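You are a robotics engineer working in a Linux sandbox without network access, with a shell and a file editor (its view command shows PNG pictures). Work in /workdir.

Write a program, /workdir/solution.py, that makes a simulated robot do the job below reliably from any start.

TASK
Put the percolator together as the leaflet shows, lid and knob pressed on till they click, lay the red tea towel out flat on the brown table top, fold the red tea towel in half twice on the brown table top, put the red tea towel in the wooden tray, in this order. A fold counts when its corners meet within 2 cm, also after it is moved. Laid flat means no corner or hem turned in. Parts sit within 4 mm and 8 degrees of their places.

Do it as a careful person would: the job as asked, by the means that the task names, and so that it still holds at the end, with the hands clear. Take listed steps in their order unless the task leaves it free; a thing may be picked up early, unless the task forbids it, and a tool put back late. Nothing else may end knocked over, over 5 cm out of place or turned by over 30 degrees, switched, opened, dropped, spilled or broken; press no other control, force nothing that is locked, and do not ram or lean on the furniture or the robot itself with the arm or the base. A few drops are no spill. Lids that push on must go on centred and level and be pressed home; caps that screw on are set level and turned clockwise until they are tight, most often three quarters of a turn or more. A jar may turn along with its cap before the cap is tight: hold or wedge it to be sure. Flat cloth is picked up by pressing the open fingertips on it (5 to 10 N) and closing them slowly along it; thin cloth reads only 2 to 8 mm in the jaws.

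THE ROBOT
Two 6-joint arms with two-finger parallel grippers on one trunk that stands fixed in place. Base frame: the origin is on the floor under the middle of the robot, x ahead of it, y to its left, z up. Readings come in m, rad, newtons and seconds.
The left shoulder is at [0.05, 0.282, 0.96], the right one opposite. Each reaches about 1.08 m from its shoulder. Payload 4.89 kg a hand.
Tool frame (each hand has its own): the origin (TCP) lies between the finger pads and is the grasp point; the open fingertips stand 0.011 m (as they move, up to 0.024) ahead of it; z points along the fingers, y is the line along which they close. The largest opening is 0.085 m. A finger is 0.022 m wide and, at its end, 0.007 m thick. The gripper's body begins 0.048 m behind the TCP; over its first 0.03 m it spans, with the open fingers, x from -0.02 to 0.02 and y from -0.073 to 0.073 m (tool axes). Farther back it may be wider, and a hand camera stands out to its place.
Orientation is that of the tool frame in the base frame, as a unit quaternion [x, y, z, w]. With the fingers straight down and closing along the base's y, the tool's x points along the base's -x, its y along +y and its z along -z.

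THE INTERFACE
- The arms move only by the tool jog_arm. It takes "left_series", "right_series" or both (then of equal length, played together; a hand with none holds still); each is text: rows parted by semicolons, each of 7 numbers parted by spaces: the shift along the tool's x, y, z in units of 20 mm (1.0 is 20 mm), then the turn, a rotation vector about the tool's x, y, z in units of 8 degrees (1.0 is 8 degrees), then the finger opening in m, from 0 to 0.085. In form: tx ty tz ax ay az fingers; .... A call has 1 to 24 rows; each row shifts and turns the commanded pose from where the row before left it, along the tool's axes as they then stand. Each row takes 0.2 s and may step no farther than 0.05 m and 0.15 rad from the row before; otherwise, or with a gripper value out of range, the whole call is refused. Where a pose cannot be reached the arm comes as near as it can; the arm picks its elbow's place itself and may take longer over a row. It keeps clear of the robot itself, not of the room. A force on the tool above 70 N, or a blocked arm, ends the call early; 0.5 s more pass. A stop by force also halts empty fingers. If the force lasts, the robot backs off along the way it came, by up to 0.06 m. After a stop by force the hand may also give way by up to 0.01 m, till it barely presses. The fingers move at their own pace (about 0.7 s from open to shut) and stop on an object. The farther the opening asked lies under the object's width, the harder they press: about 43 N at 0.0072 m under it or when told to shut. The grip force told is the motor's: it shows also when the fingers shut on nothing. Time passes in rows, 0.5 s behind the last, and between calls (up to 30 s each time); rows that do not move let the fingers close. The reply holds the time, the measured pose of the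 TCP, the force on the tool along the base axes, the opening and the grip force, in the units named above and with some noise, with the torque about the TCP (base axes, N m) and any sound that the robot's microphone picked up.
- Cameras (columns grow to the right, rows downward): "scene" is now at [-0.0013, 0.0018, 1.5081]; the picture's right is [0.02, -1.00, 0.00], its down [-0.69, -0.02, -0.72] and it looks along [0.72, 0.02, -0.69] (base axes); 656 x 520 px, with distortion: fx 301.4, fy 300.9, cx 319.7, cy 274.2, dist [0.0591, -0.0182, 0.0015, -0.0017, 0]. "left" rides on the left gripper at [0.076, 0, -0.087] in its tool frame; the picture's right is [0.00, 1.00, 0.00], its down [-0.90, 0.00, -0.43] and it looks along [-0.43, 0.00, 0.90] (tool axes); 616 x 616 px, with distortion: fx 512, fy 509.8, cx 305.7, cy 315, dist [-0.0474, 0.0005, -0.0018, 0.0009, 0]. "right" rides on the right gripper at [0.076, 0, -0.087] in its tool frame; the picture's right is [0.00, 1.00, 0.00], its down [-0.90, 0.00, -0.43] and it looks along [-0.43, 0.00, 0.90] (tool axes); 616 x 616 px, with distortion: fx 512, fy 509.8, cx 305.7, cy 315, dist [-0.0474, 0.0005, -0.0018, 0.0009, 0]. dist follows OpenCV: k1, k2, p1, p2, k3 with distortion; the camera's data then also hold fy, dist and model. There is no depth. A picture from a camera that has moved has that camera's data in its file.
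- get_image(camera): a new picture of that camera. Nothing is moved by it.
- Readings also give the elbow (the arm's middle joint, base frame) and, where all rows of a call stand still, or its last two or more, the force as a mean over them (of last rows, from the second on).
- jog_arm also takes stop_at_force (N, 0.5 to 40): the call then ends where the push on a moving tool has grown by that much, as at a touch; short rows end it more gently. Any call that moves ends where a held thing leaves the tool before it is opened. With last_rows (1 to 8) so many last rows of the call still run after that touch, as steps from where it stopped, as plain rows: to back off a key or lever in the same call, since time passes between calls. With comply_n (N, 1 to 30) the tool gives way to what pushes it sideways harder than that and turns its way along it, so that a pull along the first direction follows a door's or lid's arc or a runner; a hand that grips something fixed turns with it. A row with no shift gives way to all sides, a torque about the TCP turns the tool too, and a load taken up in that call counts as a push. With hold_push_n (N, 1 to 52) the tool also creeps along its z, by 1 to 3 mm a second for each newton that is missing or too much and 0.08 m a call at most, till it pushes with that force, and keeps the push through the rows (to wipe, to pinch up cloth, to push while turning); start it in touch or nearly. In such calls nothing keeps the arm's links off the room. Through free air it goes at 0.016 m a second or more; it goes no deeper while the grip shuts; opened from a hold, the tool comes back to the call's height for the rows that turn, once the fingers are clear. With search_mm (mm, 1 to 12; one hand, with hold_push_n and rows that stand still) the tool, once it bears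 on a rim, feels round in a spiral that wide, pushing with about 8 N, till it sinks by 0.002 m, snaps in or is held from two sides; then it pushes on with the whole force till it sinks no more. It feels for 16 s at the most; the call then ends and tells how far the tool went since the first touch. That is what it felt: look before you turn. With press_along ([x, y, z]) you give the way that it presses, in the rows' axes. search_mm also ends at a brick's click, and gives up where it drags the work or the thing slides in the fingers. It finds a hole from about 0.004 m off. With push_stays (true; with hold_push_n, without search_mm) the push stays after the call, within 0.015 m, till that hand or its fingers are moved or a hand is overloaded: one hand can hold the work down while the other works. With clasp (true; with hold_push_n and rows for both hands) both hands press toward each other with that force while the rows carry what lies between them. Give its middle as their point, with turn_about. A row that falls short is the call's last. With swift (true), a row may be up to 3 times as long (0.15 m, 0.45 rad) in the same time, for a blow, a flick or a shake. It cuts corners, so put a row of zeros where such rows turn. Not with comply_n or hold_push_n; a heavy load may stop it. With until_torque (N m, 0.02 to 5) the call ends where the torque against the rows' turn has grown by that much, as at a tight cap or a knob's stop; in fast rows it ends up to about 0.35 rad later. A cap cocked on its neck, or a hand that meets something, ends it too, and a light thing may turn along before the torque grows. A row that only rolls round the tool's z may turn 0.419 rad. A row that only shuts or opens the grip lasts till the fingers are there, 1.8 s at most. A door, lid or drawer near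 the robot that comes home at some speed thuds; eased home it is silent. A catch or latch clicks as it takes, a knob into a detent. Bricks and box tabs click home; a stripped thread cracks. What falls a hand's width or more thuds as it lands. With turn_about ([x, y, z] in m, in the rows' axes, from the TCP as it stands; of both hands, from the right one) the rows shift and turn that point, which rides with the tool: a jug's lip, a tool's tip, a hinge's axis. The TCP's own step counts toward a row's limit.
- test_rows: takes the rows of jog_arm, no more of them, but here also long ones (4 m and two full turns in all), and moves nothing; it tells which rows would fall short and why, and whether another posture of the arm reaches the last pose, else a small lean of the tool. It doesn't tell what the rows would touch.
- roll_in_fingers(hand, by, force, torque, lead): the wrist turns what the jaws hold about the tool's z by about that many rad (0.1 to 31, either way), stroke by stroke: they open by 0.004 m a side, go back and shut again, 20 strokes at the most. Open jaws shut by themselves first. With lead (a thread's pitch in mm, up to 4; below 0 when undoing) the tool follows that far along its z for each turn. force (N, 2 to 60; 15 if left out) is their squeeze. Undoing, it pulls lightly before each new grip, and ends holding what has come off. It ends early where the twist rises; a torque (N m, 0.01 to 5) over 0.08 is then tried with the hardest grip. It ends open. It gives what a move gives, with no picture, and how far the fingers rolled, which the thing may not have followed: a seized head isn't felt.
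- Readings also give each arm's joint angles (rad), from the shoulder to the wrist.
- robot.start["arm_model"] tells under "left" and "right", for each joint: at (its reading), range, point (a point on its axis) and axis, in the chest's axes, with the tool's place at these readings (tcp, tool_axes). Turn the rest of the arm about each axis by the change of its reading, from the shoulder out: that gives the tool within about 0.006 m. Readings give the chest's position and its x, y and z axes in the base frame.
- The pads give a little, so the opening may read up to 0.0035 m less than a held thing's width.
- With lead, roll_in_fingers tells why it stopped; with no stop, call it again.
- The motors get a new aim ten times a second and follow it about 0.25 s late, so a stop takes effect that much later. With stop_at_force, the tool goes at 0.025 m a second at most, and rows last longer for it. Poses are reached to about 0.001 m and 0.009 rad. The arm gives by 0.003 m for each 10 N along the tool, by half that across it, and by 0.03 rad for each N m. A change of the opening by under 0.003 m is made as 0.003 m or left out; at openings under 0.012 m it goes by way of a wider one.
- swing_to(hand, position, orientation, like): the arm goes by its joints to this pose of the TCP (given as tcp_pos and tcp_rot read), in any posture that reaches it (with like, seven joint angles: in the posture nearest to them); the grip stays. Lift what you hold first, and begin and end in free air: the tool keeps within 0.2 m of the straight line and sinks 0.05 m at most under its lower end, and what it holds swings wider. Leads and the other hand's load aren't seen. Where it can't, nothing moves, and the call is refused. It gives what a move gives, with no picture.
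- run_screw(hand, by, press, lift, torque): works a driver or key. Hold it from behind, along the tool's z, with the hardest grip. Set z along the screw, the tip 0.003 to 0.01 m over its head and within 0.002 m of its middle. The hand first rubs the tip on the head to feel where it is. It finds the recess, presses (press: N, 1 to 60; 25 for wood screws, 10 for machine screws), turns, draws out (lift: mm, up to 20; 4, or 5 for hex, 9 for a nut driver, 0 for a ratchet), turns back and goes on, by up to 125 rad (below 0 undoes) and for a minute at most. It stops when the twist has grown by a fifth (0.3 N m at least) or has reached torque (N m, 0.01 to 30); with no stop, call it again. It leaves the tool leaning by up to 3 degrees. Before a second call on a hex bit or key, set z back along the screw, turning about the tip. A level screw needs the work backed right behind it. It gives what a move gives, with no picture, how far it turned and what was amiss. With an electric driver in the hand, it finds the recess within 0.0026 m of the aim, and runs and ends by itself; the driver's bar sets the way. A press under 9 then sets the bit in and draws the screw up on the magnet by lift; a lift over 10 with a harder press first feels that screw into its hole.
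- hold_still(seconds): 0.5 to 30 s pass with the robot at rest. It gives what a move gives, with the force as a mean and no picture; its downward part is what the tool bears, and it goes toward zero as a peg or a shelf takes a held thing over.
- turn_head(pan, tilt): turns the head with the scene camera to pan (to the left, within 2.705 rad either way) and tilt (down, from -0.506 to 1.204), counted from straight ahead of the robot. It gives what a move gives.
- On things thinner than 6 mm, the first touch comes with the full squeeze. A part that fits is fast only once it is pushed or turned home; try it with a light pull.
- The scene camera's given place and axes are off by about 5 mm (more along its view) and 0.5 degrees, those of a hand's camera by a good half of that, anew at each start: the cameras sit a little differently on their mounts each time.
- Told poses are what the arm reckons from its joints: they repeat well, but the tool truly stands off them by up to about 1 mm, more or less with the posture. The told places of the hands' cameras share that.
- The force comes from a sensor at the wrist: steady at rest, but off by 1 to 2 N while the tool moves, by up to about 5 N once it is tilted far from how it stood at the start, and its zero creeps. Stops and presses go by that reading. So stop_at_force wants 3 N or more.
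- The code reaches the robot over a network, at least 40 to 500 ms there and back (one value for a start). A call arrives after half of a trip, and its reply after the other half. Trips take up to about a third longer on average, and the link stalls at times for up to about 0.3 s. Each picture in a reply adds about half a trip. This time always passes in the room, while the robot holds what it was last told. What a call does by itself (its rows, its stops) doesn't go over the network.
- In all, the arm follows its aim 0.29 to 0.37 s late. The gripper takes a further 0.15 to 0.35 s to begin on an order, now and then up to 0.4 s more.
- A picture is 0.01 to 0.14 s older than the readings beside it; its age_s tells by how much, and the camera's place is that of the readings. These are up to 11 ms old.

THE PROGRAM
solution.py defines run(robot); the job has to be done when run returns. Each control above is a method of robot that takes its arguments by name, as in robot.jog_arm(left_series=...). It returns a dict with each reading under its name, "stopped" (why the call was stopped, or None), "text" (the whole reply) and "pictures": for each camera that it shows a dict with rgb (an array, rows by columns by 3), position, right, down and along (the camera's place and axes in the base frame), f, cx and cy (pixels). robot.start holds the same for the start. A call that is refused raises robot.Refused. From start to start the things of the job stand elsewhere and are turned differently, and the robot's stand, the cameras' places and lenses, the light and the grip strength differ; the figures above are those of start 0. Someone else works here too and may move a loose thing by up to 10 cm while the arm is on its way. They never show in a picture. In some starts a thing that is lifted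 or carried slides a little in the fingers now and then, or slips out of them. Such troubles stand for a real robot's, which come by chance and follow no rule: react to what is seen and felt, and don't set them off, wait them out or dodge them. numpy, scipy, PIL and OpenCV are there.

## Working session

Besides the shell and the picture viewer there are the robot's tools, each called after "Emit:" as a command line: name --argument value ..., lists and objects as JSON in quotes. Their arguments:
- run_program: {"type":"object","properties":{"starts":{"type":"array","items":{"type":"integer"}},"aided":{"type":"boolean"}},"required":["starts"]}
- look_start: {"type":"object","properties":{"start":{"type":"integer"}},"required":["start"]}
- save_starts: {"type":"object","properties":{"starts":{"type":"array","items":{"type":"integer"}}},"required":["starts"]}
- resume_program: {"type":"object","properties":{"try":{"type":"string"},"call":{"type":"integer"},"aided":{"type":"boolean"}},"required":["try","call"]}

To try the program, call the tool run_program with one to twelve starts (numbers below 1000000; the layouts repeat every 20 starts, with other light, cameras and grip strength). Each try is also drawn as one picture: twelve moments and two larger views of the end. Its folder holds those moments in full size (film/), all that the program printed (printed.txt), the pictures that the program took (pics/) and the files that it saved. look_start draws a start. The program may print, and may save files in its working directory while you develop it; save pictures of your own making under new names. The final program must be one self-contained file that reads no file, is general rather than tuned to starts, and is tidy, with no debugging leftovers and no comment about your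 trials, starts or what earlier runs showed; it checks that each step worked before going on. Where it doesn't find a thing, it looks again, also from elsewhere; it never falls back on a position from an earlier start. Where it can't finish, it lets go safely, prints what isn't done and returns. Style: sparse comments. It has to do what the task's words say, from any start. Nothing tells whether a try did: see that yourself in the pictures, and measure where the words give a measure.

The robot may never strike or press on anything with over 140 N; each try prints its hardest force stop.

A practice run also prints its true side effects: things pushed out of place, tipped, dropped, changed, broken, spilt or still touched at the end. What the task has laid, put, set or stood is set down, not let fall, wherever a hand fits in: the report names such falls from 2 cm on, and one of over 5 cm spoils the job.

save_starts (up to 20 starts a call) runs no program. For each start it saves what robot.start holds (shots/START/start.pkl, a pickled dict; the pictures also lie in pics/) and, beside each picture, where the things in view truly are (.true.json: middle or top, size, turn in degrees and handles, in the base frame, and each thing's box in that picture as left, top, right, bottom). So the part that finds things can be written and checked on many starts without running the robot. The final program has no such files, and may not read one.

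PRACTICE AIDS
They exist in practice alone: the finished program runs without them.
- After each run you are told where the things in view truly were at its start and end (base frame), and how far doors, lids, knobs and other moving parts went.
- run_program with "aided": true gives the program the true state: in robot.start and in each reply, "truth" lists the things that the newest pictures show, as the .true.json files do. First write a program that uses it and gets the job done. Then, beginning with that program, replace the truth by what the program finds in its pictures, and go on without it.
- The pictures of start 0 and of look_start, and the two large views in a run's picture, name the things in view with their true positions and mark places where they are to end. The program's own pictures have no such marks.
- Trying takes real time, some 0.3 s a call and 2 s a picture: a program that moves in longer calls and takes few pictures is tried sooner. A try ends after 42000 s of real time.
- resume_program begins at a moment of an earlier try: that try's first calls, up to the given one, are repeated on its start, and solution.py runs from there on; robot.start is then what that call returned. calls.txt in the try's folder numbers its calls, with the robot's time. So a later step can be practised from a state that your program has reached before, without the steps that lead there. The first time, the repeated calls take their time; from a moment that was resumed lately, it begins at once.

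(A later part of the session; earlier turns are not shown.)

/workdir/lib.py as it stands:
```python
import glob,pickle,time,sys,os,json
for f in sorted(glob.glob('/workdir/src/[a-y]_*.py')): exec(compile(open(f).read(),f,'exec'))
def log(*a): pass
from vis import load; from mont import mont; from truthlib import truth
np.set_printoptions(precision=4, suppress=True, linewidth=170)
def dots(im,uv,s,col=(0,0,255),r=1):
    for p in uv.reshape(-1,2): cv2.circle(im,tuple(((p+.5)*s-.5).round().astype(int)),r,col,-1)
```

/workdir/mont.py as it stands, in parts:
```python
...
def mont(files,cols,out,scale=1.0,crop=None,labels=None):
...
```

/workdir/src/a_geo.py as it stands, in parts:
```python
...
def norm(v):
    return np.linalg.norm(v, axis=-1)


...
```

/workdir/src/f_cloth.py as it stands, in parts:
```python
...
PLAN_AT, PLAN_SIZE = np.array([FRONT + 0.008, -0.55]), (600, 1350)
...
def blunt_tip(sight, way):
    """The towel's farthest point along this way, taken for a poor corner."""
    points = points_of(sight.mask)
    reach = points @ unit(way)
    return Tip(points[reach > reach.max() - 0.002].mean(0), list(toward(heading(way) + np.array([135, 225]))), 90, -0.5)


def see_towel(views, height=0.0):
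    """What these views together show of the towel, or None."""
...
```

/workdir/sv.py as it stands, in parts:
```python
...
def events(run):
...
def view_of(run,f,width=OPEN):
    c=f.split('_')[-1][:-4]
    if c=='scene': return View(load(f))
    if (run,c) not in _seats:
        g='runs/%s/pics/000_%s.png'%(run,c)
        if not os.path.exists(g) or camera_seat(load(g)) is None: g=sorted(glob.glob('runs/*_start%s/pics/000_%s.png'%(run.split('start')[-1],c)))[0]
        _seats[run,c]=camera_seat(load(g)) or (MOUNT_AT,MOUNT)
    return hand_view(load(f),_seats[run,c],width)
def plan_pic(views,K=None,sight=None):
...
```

View /workdir/v/a.png

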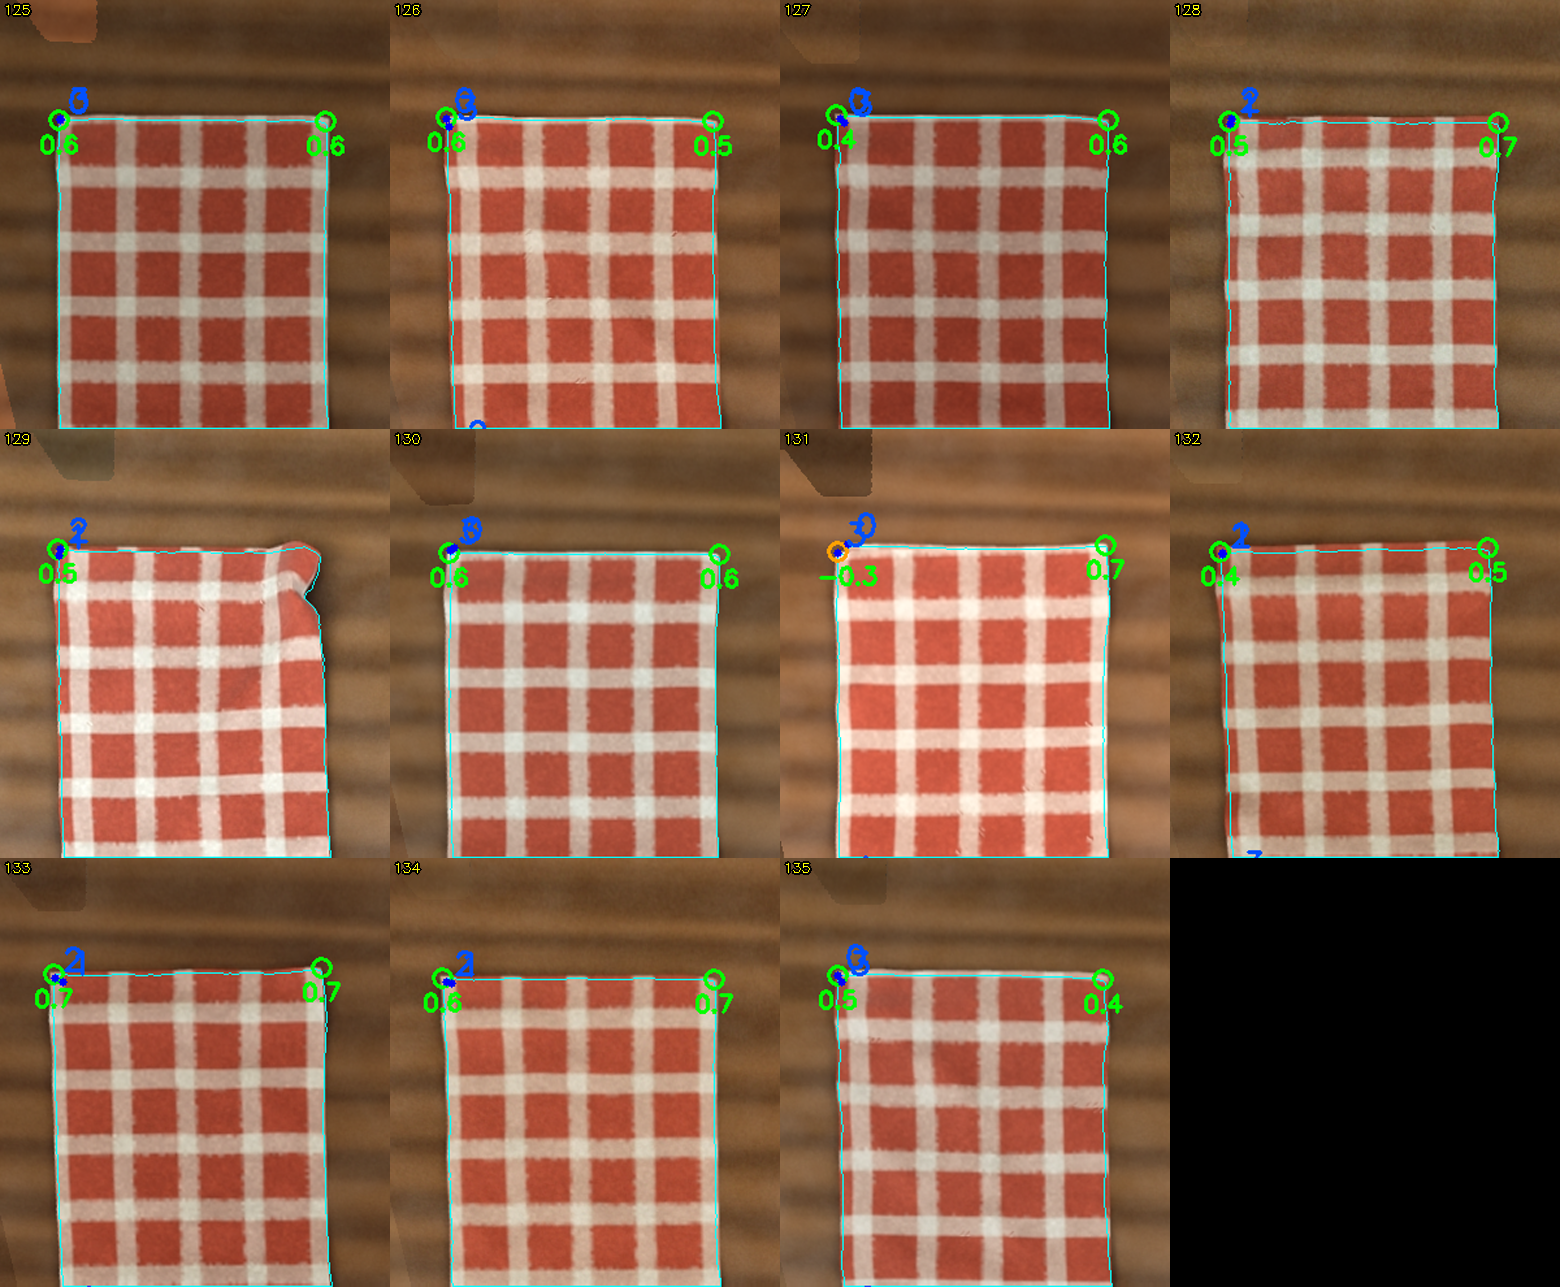

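```bash
cd /workdir; cat > t28.py <<'E'
exec(open('sv.py').read().split("if __name__")[0])
ims=[];labels=[]
for d in sorted(glob.glob('runs/%s_start*'%sys.argv[1])):
    run=d[5:]; ev=events(run)
    for i,e in enumerate(ev):
        if e['what']!='turned': continue
        dn=ev[i+1]; K=dn['K']; lo=K[np.argsort(K[:,2])[:2]]; k=lo[:,:2].mean(0); out=[]
        for f,side in zip(dn['pics'],(1,-1)):
            v=view_of(run,f,0.003); s=see_towel([v],0.003); exp=k-np.array([0,0.207*(side<0)])
            if s is None: out.append(None); continue
            t=min(s.tips,key=lambda t:norm(t.at-exp)) if s.tips else None
            b=blunt_tip(s,(1,side))
            out.append((t and (np.round((t.at-exp)*1000,1).tolist(),round(t.angle),round(float(t.score),1)),np.round((b.at-exp)*1000,1).tolist()))
            im=plan_pic([v],K,s); r,c=int(PLAN_SIZE[0]-1-(exp[0]-PLAN_AT[0])*1000)-120,int(PLAN_SIZE[1]-1-(exp[1]-PLAN_AT[1])*1000)-480
            ims.append(np.pad(im,((100,100),(100,100),(0,0)))[r+30:r+230,c:c+200]); labels.append(run[-3:]+'lr'[side<0])
        print(run[-3:],out)
mont(ims,6,'v/a.png',1.3,labels=labels)
E
python3 t28.py 042
```

```text
125 [None, None]
126 [None, None]
127 [None, None]
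128 [None, None]
129 [None, None]
130 [None, None]
131 [None, None]
132 [None, None]
133 [None, None]
134 [None, None]
135 [None, None]Traceback (most recent call last):
  File "/workdir/t28.py", line 17, in <module>
    mont(ims,6,'v/a.png',1.3,labels=labels)
    ~~~~^^^^^^^^^^^^^^^^^^^^^^^^^^^^^^^^^^^
  File "/workdir/mont.py", line 12, in mont
    h=max(i.shape[0] for i in ims);w=max(i.shape[1] for i in ims)
ValueError: max() iterable argument is empty
```

View /workdir/v/a.png

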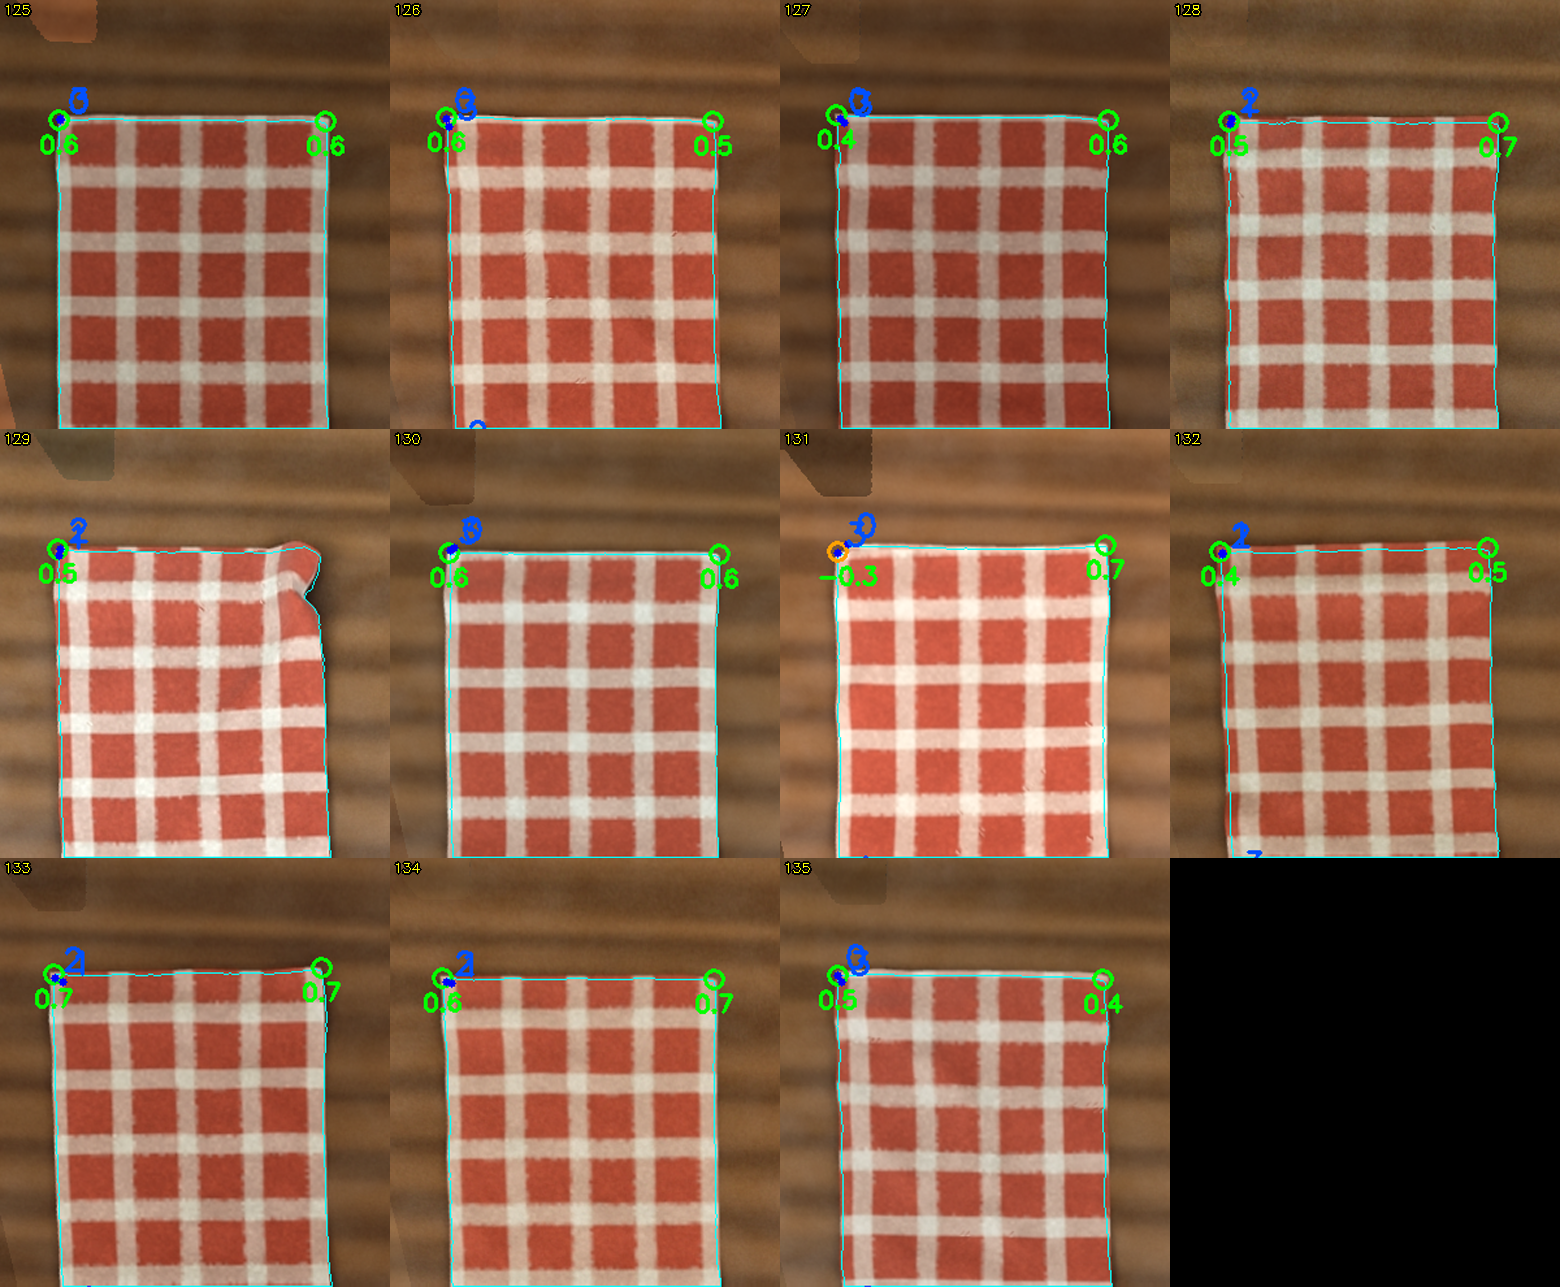

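```bash
cd /workdir && ls && wc -l src/*.py && cat full.sh && cat src/h_job.py
```

```text
big.py
dev
fake.py
flow.sh
full.sh
last.sh
lg.sh
lib.py
mk.sh
mont.py
pics
pics.py
res.py
runs
shots
sl.sh
solution.py
src
src_old10
src_old11
src_old12
src_old5
src_old7
src_old8
src_old9
start0
sv.py
t1.py
t10.py
t11.py
t12.py
t13.py
t14.py
t15.py
t16.py
t17.py
t18.py
t19.py
t2.py
t20.py
t21.py
t22.py
t23.py
t24.py
t25.py
t26.py
t27.py
t28.py
t29.py
t3.py
t4.py
t5.py
t6.py
t7.py
t8.py
t9.py
tp.py
truthlib.py
v
vis.py
   96 src/a_geo.py
  131 src/b_eye.py
   94 src/c_parts.py
  135 src/d_rig.py
  308 src/e_pot.py
  289 src/f_cloth.py
  264 src/g_towel.py
  370 src/h_job.py
   24 src/z_run.py
 1711 total
#!/bin/bash
# full.sh CAP : dev build of the whole program
cd /workdir; cat src/[a-z]_*.py dev/dbg.py dev/r2.py > solution.py; echo "CAP=${1:-900}" >> solution.py; python3 -m pyflakes solution.py 2>/dev/null; python3 -c "import ast;ast.parse(open('solution.py').read())"


# Spreading, folding and putting away the towel

AWAY, BACK, LEFT, RIGHT = X[:2], -X[:2], Y[:2], -Y[:2]
OVERHANG, PATIENCE = 0.032, 2000


def sidelong(y, yaw, camera_side):
    """The pose with the shut fingertips one over the other at the table's edge."""
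    R = tool(yaw, 72, -90 * camera_side)
    return at((FRONT - 0.004 - 0.011 * abs(toward(yaw)[1]), y), 0.004) - R[:, 2] * tip_ahead(0), R


class Towel(ClothHands):
    def __init__(self, rig, posts):
        super().__init__(rig, posts)
        self.hem_side, self.doubted, self.depth = {}, [], 0
        self.laid_flat, self.ironed, self.poor_lays = False, False, 0

    def at_corner(self, hand, tip, other):
        """A pinch across that hem of the corner which runs most nearly toward the other place."""
        for hem in sorted(tip.edges, key=lambda edge: edge @ (tip.at - other)):
            inward = left_of(hem) * np.sign(left_of(hem) @ (tip.edges[0] + tip.edges[1]))
            along = 0.02 + 0.04 / np.tan(np.radians(np.clip(tip.angle, 45, 90)))
            pinch = self.aim(hand, tip.at + along * hem + (INSET + SPAN) * inward, SPAN / 2 * inward, (-hem, hem))
            if pinch:
                self.hem_side[hand] = np.sign(pinch.R[:2, 0] @ hem)
                return pinch

    def worth(self, tip):
        return tip.score - 0.5 * sum(norm(tip.at - place) < 0.06 for place in self.doubted)

    def take(self, pinches, sight):
        if not self.pinch(pinches, sight, 10):
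            self.doubted += [p.spot - 2 * p.sweep for hand, p in pinches.items() if hand not in self.holders]
            self.let_go([hand for hand in pinches if len(pinches) == 2 or hand not in self.holders])
            raise Again("the pinch took nothing")

    def trail(self):
        """Hangs the towel from one hand and draws it down to that hand's side, so that the farthest corner trails."""
        hand = self.holders[0]
        lo, hi = self.room(0.85)
        first, last = (max(lo, -0.25), min(hi - 0.01, 0.2))[::hand.side]
        self.fly({})
        rise, top = (hand.leaning(at(xy, height), tool()) for xy, height in (((0.78, (hand.pos[1] + first) / 2), 0.34), ((0.76, first), 0.49)))
        self.carry({hand: [hand.leaning(hand.pos + UP * 0.06, hand.R), rise, top]})
        self.rig.wait()
        SCENE("hung", [hand])
        self.carry({hand: [hand.leaning(at((0.765, first + 0.12 * (last - first)), 0.42), tool()),
                           (at((0.75, last - 0.04 * hand.side), 0.08), tool()), (at((0.745, last), 0.045),)]}, speed=0.15)
        self.centre, self.doubted, self.laid_flat, self.poor_lays = np.array([0.77, (first + last) / 2]), [], False, 0

    def drag(self, sight):
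        """Takes the heap where it lies thick and hangs it out."""
        depth = cv2.distanceTransform(sight.mask.astype(np.uint8), cv2.DIST_L2, 3)
        spots = on_plan(np.argwhere(depth > min(0.6 * depth.max(), 28))[::60, ::-1])
        for spot in sorted(spots, key=lambda p: 0.2 * sum(norm(p - q) < 0.04 for q in self.doubted) - norm(p - sight.centre)):
            for hand in sorted(self.hands, key=lambda h: -h.side * spot[1]):
                p = self.aim(hand, spot, np.zeros(2), [-toward(hand.bearing(spot))], 0.06)
                if p:
                    self.doubted.append(spot)
                    self.fly({hand: (on_tips(spot, p.R, 0.07, p.span), p.R, p.span)})
                    hand.feel(on_tips(spot, p.R, 0, p.span), force=6)
                    hand.grip(0)
                    SHOT("heap", [hand])
                    if hand.width > HOLDS:
                        self.holders = [hand]
                        self.trail()
                    return self.let_go([hand])
        raise Trouble("the towel is out of reach")

    def hang_wide(self, x, way, run, height, lean):
        """Hangs the towel taut between the hands; gives the ends and the tools' axes for its lay, and its span."""
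        lo, hi = self.room()
        middle, gap = min(max(0, lo + 0.2), hi - 0.2), min(norm(self.rig.left.pos - self.rig.right.pos) - 0.01, 0.32)
        upright = {hand: facing((0, -hand.side * self.hem_side[hand])) for hand in self.hands}
        self.hang({hand: np.array([x, middle + hand.side * gap / 2]) for hand in self.hands}, upright, way, run, height, lean)
        gap = self.stretch()
        self.centre = np.array([0.77, middle])
        return {hand: np.array([x, middle + hand.side * min(gap, 0.4) / 2]) for hand in self.hands}, upright, gap

    def lay_away(self):
        """Draws the towel up over the table's edge, so that its free corners come to lie flat and near."""
        left, right = self.hands
        ends, upright, gap = self.hang_wide(0.895, AWAY, 0.335, 0.29, 0)
        if gap < 0.25:
            self.let_go(self.holders[:1])
            return self.trail()
        for hand, end in ends.items():
            R = trailing(upright[hand], AWAY, -20)
            while abs(end[1]) > 0.1 and clearance(on_tips(end, R, 0.02), R, 0.035, self.obstacles()) < 0.012:
                end[1] -= 0.005 * hand.side
        self.sweep(ends, upright, AWAY, [(0.325, 0.12, 10), (0.25, 0.055, 10), (0.045, 0.04, 0), (0, 0.02, -20)])
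        mask, redness = cloth_mask(*plan_of(self.rig.scene()))
        covered = mask[on_plan_box((0.69, ends[right][1] + 0.01), (0.83, ends[left][1] - 0.01))].mean()
        upper = on_plan_box((0.75, ends[right][1] + 0.07), (0.88, ends[left][1] - 0.07))
        weave = weave_of(slope_of(redness)[upper][cv2.erode(mask.astype(np.uint8), disk(4))[upper] > 0])
        log("covered", round(covered, 2), np.round(weave, 2), TRUTH("red tea towel"))
        self.doubted, self.laid_flat, self.ironed = [end + AWAY * 0.02 for end in ends.values()], False, False
        self.poor_lays = self.poor_lays + 1 if covered < 0.4 else 0
        thicker = max(self.hands, key=lambda hand: hand.width)
        if gap < 0.395 and covered > 0.6:
            loose = self.hands
        elif self.poor_lays and thicker.width > 0.0037:
            loose = [thicker]
        elif self.poor_lays > 1:
            loose = self.holders[:1]
        else:
            # Held by a diagonal, it lies double: the hand that stays is the one to which the upper layer's long hem runs.
            loose = [left if weave.imag < 0 else right]
        self.let_go(loose, AWAY)
        if self.poor_lays > 1:
            self.trail()

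    def lay_flat(self):
        ends, upright, _ = self.hang_wide(0.7, BACK, 0.24, 0.26, 30)
        self.sweep(ends, upright, BACK, [(0.22, 0.225, 30), (0.03, 0.045, 0), (0, 0.028, -20)])
        self.sweep(ends, upright, BACK, [(0, 0.004, -20)], 0.05)
        self.stroke_off(ends, upright, BACK)
        self.doubted, self.laid_flat, self.ironed = [end + BACK * 0.045 for end in ends.values()], True, False

    def take_hem(self, sight):
        """Takes a towel that lies mostly open by the better of its long hems, and lays it anew; False if it can't."""
        tips = four_corners(sight)
        if not tips:
            return False
        near, far = tips[:2], tips[2:]
        if share_shown(sight) > 0.93:
            self.doubted = []
        clean = not self.laid_flat and min(map(self.worth, near)) > -0.15 and norm(near[0].at - near[1].at) > LENGTH - 0.045
        # Laid away by its near hem it is turned over, so that what was tucked under comes to lie on top.
        for pair in (near, far) if clean or self.ironed else sorted((near, far), key=lambda pair: -min(map(self.worth, pair))):
            pinches = {hand: self.at_corner(hand, tip, other.at) for hand, tip, other in zip(self.hands, pair, pair[::-1])}
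            if all(pinches.values()):
                log("== hem", pair is near, clean, [(t.at, round(t.score, 2)) for t in tips])
                self.take(pinches, sight)
                self.lay_flat() if clean and pair is near else self.lay_away()
                return True
        return False

    def iron_corners(self, sight):
        """Strokes out the corners that are turned in, once after each lay; False if there is nothing to stroke."""
        corners = [] if self.ironed else turned_in(sight, self.laid_flat or share_shown(sight) > 0.94)
        for edge, out in corners:
            self.ironed = True
            self.iron(edge, out)
        return bool(corners)

    def take_first(self, sight):
        for tip in sorted(sight.tips, key=self.worth, reverse=True):
            for hand in sorted(self.hands, key=lambda h: -h.side * tip.at[1]):
                pinch = self.worth(tip) > -0.1 and self.at_corner(hand, tip, tip.at - Y[:2] * hand.side)
                if pinch:
                    log("== first", tip.at)
                    self.take({hand: pinch}, sight)
                    self.trail()
                    return True
        return False

    def take_second(self, sight):
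        """Takes a corner with the free hand, if it can the one at the other end of the long hem."""
        hand, held = self.free[0], self.holders[0].pos[:2]
        blunt = blunt_tip(sight, LEFT * hand.side + BACK * 1.6 * (held[0] > 0.82))
        tips = [tip for tip in sight.tips + [blunt] if (tip.at - held)[1] * hand.side > 0.2]
        farthest = norm(points_of(sight.mask) - held).max()

        def worth(tip):
            return self.worth(tip) + 0.4 * (0.28 < norm(tip.at - held) < farthest - 0.025) - 0.6 * (norm(tip.at - held) < 0.27)

        for tip in sorted(tips, key=worth, reverse=True):
            pinch = worth(tip) > -0.6 and self.at_corner(hand, tip, held)
            if pinch:
                log("== second", tip.at, round(tip.score, 2), round(norm(tip.at - held), 3), round(farthest, 3))
                self.take({hand: pinch}, sight)
                self.lay_away()
                return True
        return False

    def recover(self):
        """Brings the towel down if a hand holds it in the air."""
        if len(self.holders) == 2:
            self.let_go(self.holders[:1])
        if self.holders and self.holders[0].pos[2] > TABLE + 0.07:
            self.trail()

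    def spread(self):
        """Takes the towel by one corner after another till it lies flat; gives what shows of it then."""
        while self.rig.reply["time"] < PATIENCE:
            try:
                self.recover()
                sight = self.survey()
                if self.holders:
                    if not self.take_second(sight):
                        self.let_go(self.holders)
                elif lies_flat(sight):
                    return sight
                elif not (self.iron_corners(sight) or self.take_hem(sight) or self.take_first(sight)):
                    self.drag(sight)
            except Again as why:
                log("AGAIN", why)
        raise Trouble("the towel does not lie flat")

    def pinch_up(self, pinches, sight):
        if not all(pinches.values()):
            raise Again("the towel is out of reach")
        for push in (7, 10, 10):
            if self.pinch({hand: p for hand, p in pinches.items() if hand not in self.holders}, sight, push):
                return
        raise Again("the pinch took nothing")

    def lane(self):
        """The y along which the towel is folded."""
        return min(-0.02, self.room(0.9)[1] - 0.17)

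    def fold_across(self, sight):
        """Lifts the towel by the middles of its long hems and draws the hanging halves up over the table's edge."""
        near, far = midline(sight.mask)
        line, drop = unit(far - near), LENGTH / 2 - SPAN / 2
        self.pinch_up({hand: self.aim(hand, spot, np.zeros(2), [-line], leans=leans) for hand, spot, leans
                       in zip(self.hands, (near + 0.026 * line, far - 0.026 * line), ([25], [0, 10, 20, 25]))}, sight)
        ridge = np.array([FRONT + 0.025 + drop, self.lane()])
        ends = {hand: ridge + hand.side * LEFT * (norm(far - near) / 2 - 0.026) for hand in self.hands}
        upright = {hand: turn(UP, -90 - heading(line)) @ hand.R for hand in self.hands}
        self.hang(ends, upright, AWAY, drop + 0.067, drop + 0.035, 15)
        self.sweep(ends, upright, AWAY, [(drop + 0.06, 0.08, 25), (drop - 0.02, 0.035, 25), (0.05, 0.018, 15), (0, 0.008, 10)], 0.1)
        self.let_go(self.hands, AWAY, 0.024)
        self.centre = ridge - AWAY * drop / 2

    def steer(self, sight, first, last, push=4):
        """Presses the open fingertips on the towel at one place and yaw, and leads it along to another."""
        hand, (start, yaw), (end, final) = self.rig.left, first, last
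        shares = np.r_[[0] * 5, np.linspace(0, 1, 4 + int(max(norm(end - start) / 0.007, abs(final - yaw) / 4))), 1]
        poses = [(start + (end - start) * s, tool(yaw + (final - yaw) * s)) for s in shares]
        with suppress(Again):
            self.come_down({hand: Pinch(start, np.zeros(2), tool(yaw), 0.075, 0)}, sight)
            self.rig.play({hand: [(on_tips(xy, R, 0.007, 0.075), R, 0.075) for xy, R in poses]}, hold_push_n=push)
            SHOT("stroked", [hand])
            hand.shift(UP * 0.05, speed=0.08)
            self.centre = sight.centre + end - start
        return self.survey()

    def swivel(self, sight, way):
        """Turns the folded towel to the left or right till its longer sides point away from the robot."""
        for _ in range(4):
            shape = oblong(sight.mask)
            angle = way * ((45 - way * heading(shape.along)) % 180 - 45)
            log("swivel?", angle)
            if abs(angle) < 12:
                return sight
            goal = np.array([FRONT + 0.03 + shape.length / 2, self.lane()])
            sight = self.steer(sight, (sight.centre, -angle / 2), (goal, angle / 2), 8)
        raise Again("the towel does not come round")

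    def check_fold(self, sight, length, width):
        if not is_folded(sight, length, width):
            raise Again("the fold is not true")
        self.depth = norm(np.subtract(*midline(sight.mask)))
        return sight

    def tug(self, sight):
        """Draws the folded towel along till it lies square and stands out over the table's edge; gives what shows of it then."""
        for _ in range(4):
            near, far = midline(sight.mask)
            line = unit(far - near)
            edge, goal = far - self.depth * line, FRONT - OVERHANG
            log("edge?", edge, heading(line))
            if abs(edge[0] - goal) < 0.006 and abs(heading(line)) < 3 and abs(edge[1] - self.lane()) < 0.03:
                return sight
            ahead = max(0.052, FRONT + 0.02 - edge[0]) if goal < edge[0] else self.depth - 0.04
            last = np.array([goal + ahead - 0.002 * (goal < edge[0]), self.lane()])
            sight = self.steer(sight, (edge + ahead * line, heading(line)), (last, 0))
        raise Again("the towel does not come along")

    def take_edge(self, places):
        """Takes all the layers by their faces where they stand out over the table's edge; the lower fingers rise along its front."""
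        rows = {}
        for hand, (y, yaw, camera_side) in places.items():
            (pos, R), ahead = sidelong(y, yaw, camera_side), flat3(toward(yaw))
            rows[hand] = [(pos + 0.9 * ahead * (tip_ahead(0) - tip_ahead(w) + 0.15 * w) - UP * 0.07 * w, R, w) for w in np.linspace(OPEN, 0, 10)]
        self.fly({hand: (path[0][0] + [-0.05, 0, 0.06], *path[0][1:]) for hand, path in rows.items()})
        self.rig.glide({hand: [(path[0][0] - X * 0.05,)] for hand, path in rows.items()}, speed=0.1)
        self.rig.glide({hand: [path[0]] for hand, path in rows.items()}, speed=0.025, ease=0, stop_at_force=4)
        SHOT("round", rows)
        self.rig.play(rows)
        self.rig.play({hand: path[-1:] for hand, path in rows.items()})
        SHOT("gripped", rows)
        self.holders = list(rows)
        if min(hand.width for hand in rows) < HOLDS:
            self.let_go(self.holders, width=0.02)
            raise Again("the edge was missed")

    def fold_over(self, sight):
        """Takes the doubled towel by its near corners, draws it closer, and turns them over onto the far ones."""
        near, far = midline(sight.mask)
        line, before = unit(far - near), far_edge(self.rig.scene())
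        middle, half = span_at(sight.mask, near, line, 0.04)
        self.take_edge({hand: (middle[1] + hand.side * (half - 0.024), heading(line) - 22 * hand.side, hand.side) for hand in self.hands})
        pull = line * (FRONT + 0.032 + self.depth / 2 - far[0])
        self.lead({hand: [(hand.pos + [*pull, 0.014], turn(Y, 12) @ hand.R)] for hand in self.hands}, 0.08)
        self.rig.wait()
        change = far_edge(self.rig.scene()) - before
        log("drawn", pull, change, TRUTH("red tea towel"))
        if norm(change[:2] - pull) < 0.03 and abs(change[2]) < 8:
            pull, line = change[:2], toward(heading(line) + change[2])
        routes = {hand: [] for hand in self.hands}
        for hand in self.hands:
            tips = (hand.pos + hand.R[:, 2] * tip_ahead(0))[:2]
            radius = (far + pull - tips) @ line - self.depth / 2
            for angle in range(15, 181, 15):
                (across, up), share = toward(angle), angle / 180
                R = turn(flat3(left_of(line)), 95 * toward(angle / 2)[1]) @ hand.R
                place = at(tips + line * (radius * (1 - across) - 0.023 * share ** 1.5), 0.014 + 0.62 * radius * up + 0.01 * share)
                routes[hand].append((place - R[:, 2] * tip_ahead(0), R))
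        self.lead(routes, 0.08)
        SCENE("turned", self.hands)
        self.let_go(self.hands, line, 0.016)
        self.centre = np.array([FRONT + 0.1, middle[1]])

    def stow(self, sight):
        """Takes the folded towel where its four corners meet, and lays it in the tray along its diagonal."""
        hand, slant = self.rig.left, 33
        middle, half = span_at(sight.mask, midline(sight.mask)[0], AWAY, 0.02)
        self.take_edge({hand: (middle[1] + half - 0.026, -slant, -1)})
        way = toward(180 - slant)
        hanging = facing(left_of(way))
        self.carry({hand: [(hand.pos + [0.005, 0, 0.04],), (hand.pos + [0.07, -0.04, 0.17], trailing(hanging, way, 55)),
                           (hand.pos + [0.12, -0.06, 0.26], trailing(hanging, way, 35))]}, speed=0.1)
        SCENE("raised", [hand])
        for _ in range(3):
            along = self.tray.along * np.sign(self.tray.along[0])
            way = toward(heading(along) + 180 - slant)
            ends, upright = {hand: self.tray.centre - 0.068 * along + 0.038 * left_of(along)}, {hand: facing(left_of(way))}
            self.hang(ends, upright, way, 0.19, 0.27, 35)
            if not self.tray_has_moved():
                break
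        self.sweep(ends, upright, way, [(0.19, 0.22, 35), (0.11, 0.135, 35)], 0.08)
        SCENE("drawn", [hand])
        self.sweep(ends, upright, way, [(0.035, 0.05, 35), (0, 0.024, 35)], 0.08)
        self.let_go([hand], width=0.016)
        self.centre = self.tray.centre

    def is_stowed(self):
        sight = see_towel([self.find_tray()], 0.012)
        if sight is None:
            return False
        points = points_of(sight.mask) - self.tray.centre
        reach = np.abs(points @ np.array([self.tray.along, left_of(self.tray.along)]).T).max(0)
        log("stowed?", reach)
        return is_folded(sight, LENGTH / 2, WIDTH / 2) and (reach < np.array(TRAY) / 2).all()

    def put_down(self):
        self.recover()
        self.let_go(self.holders)

    def run(self):
        for _ in range(4):
            try:
                self.put_down()
                self.find_tray()
                self.fold_across(self.spread())
                self.fold_over(self.tug(self.check_fold(self.swivel(self.survey(), -1), WIDTH, LENGTH / 2)))
                sight = self.tug(self.check_fold(self.swivel(self.survey(), 1), LENGTH / 2, WIDTH / 2))
                self.find_tray()
                self.stow(sight)
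                if self.is_stowed():
                    return
            except Again as why:
                log("AGAIN (whole)", why)
        raise Trouble("the towel does not lie folded in the tray")
```

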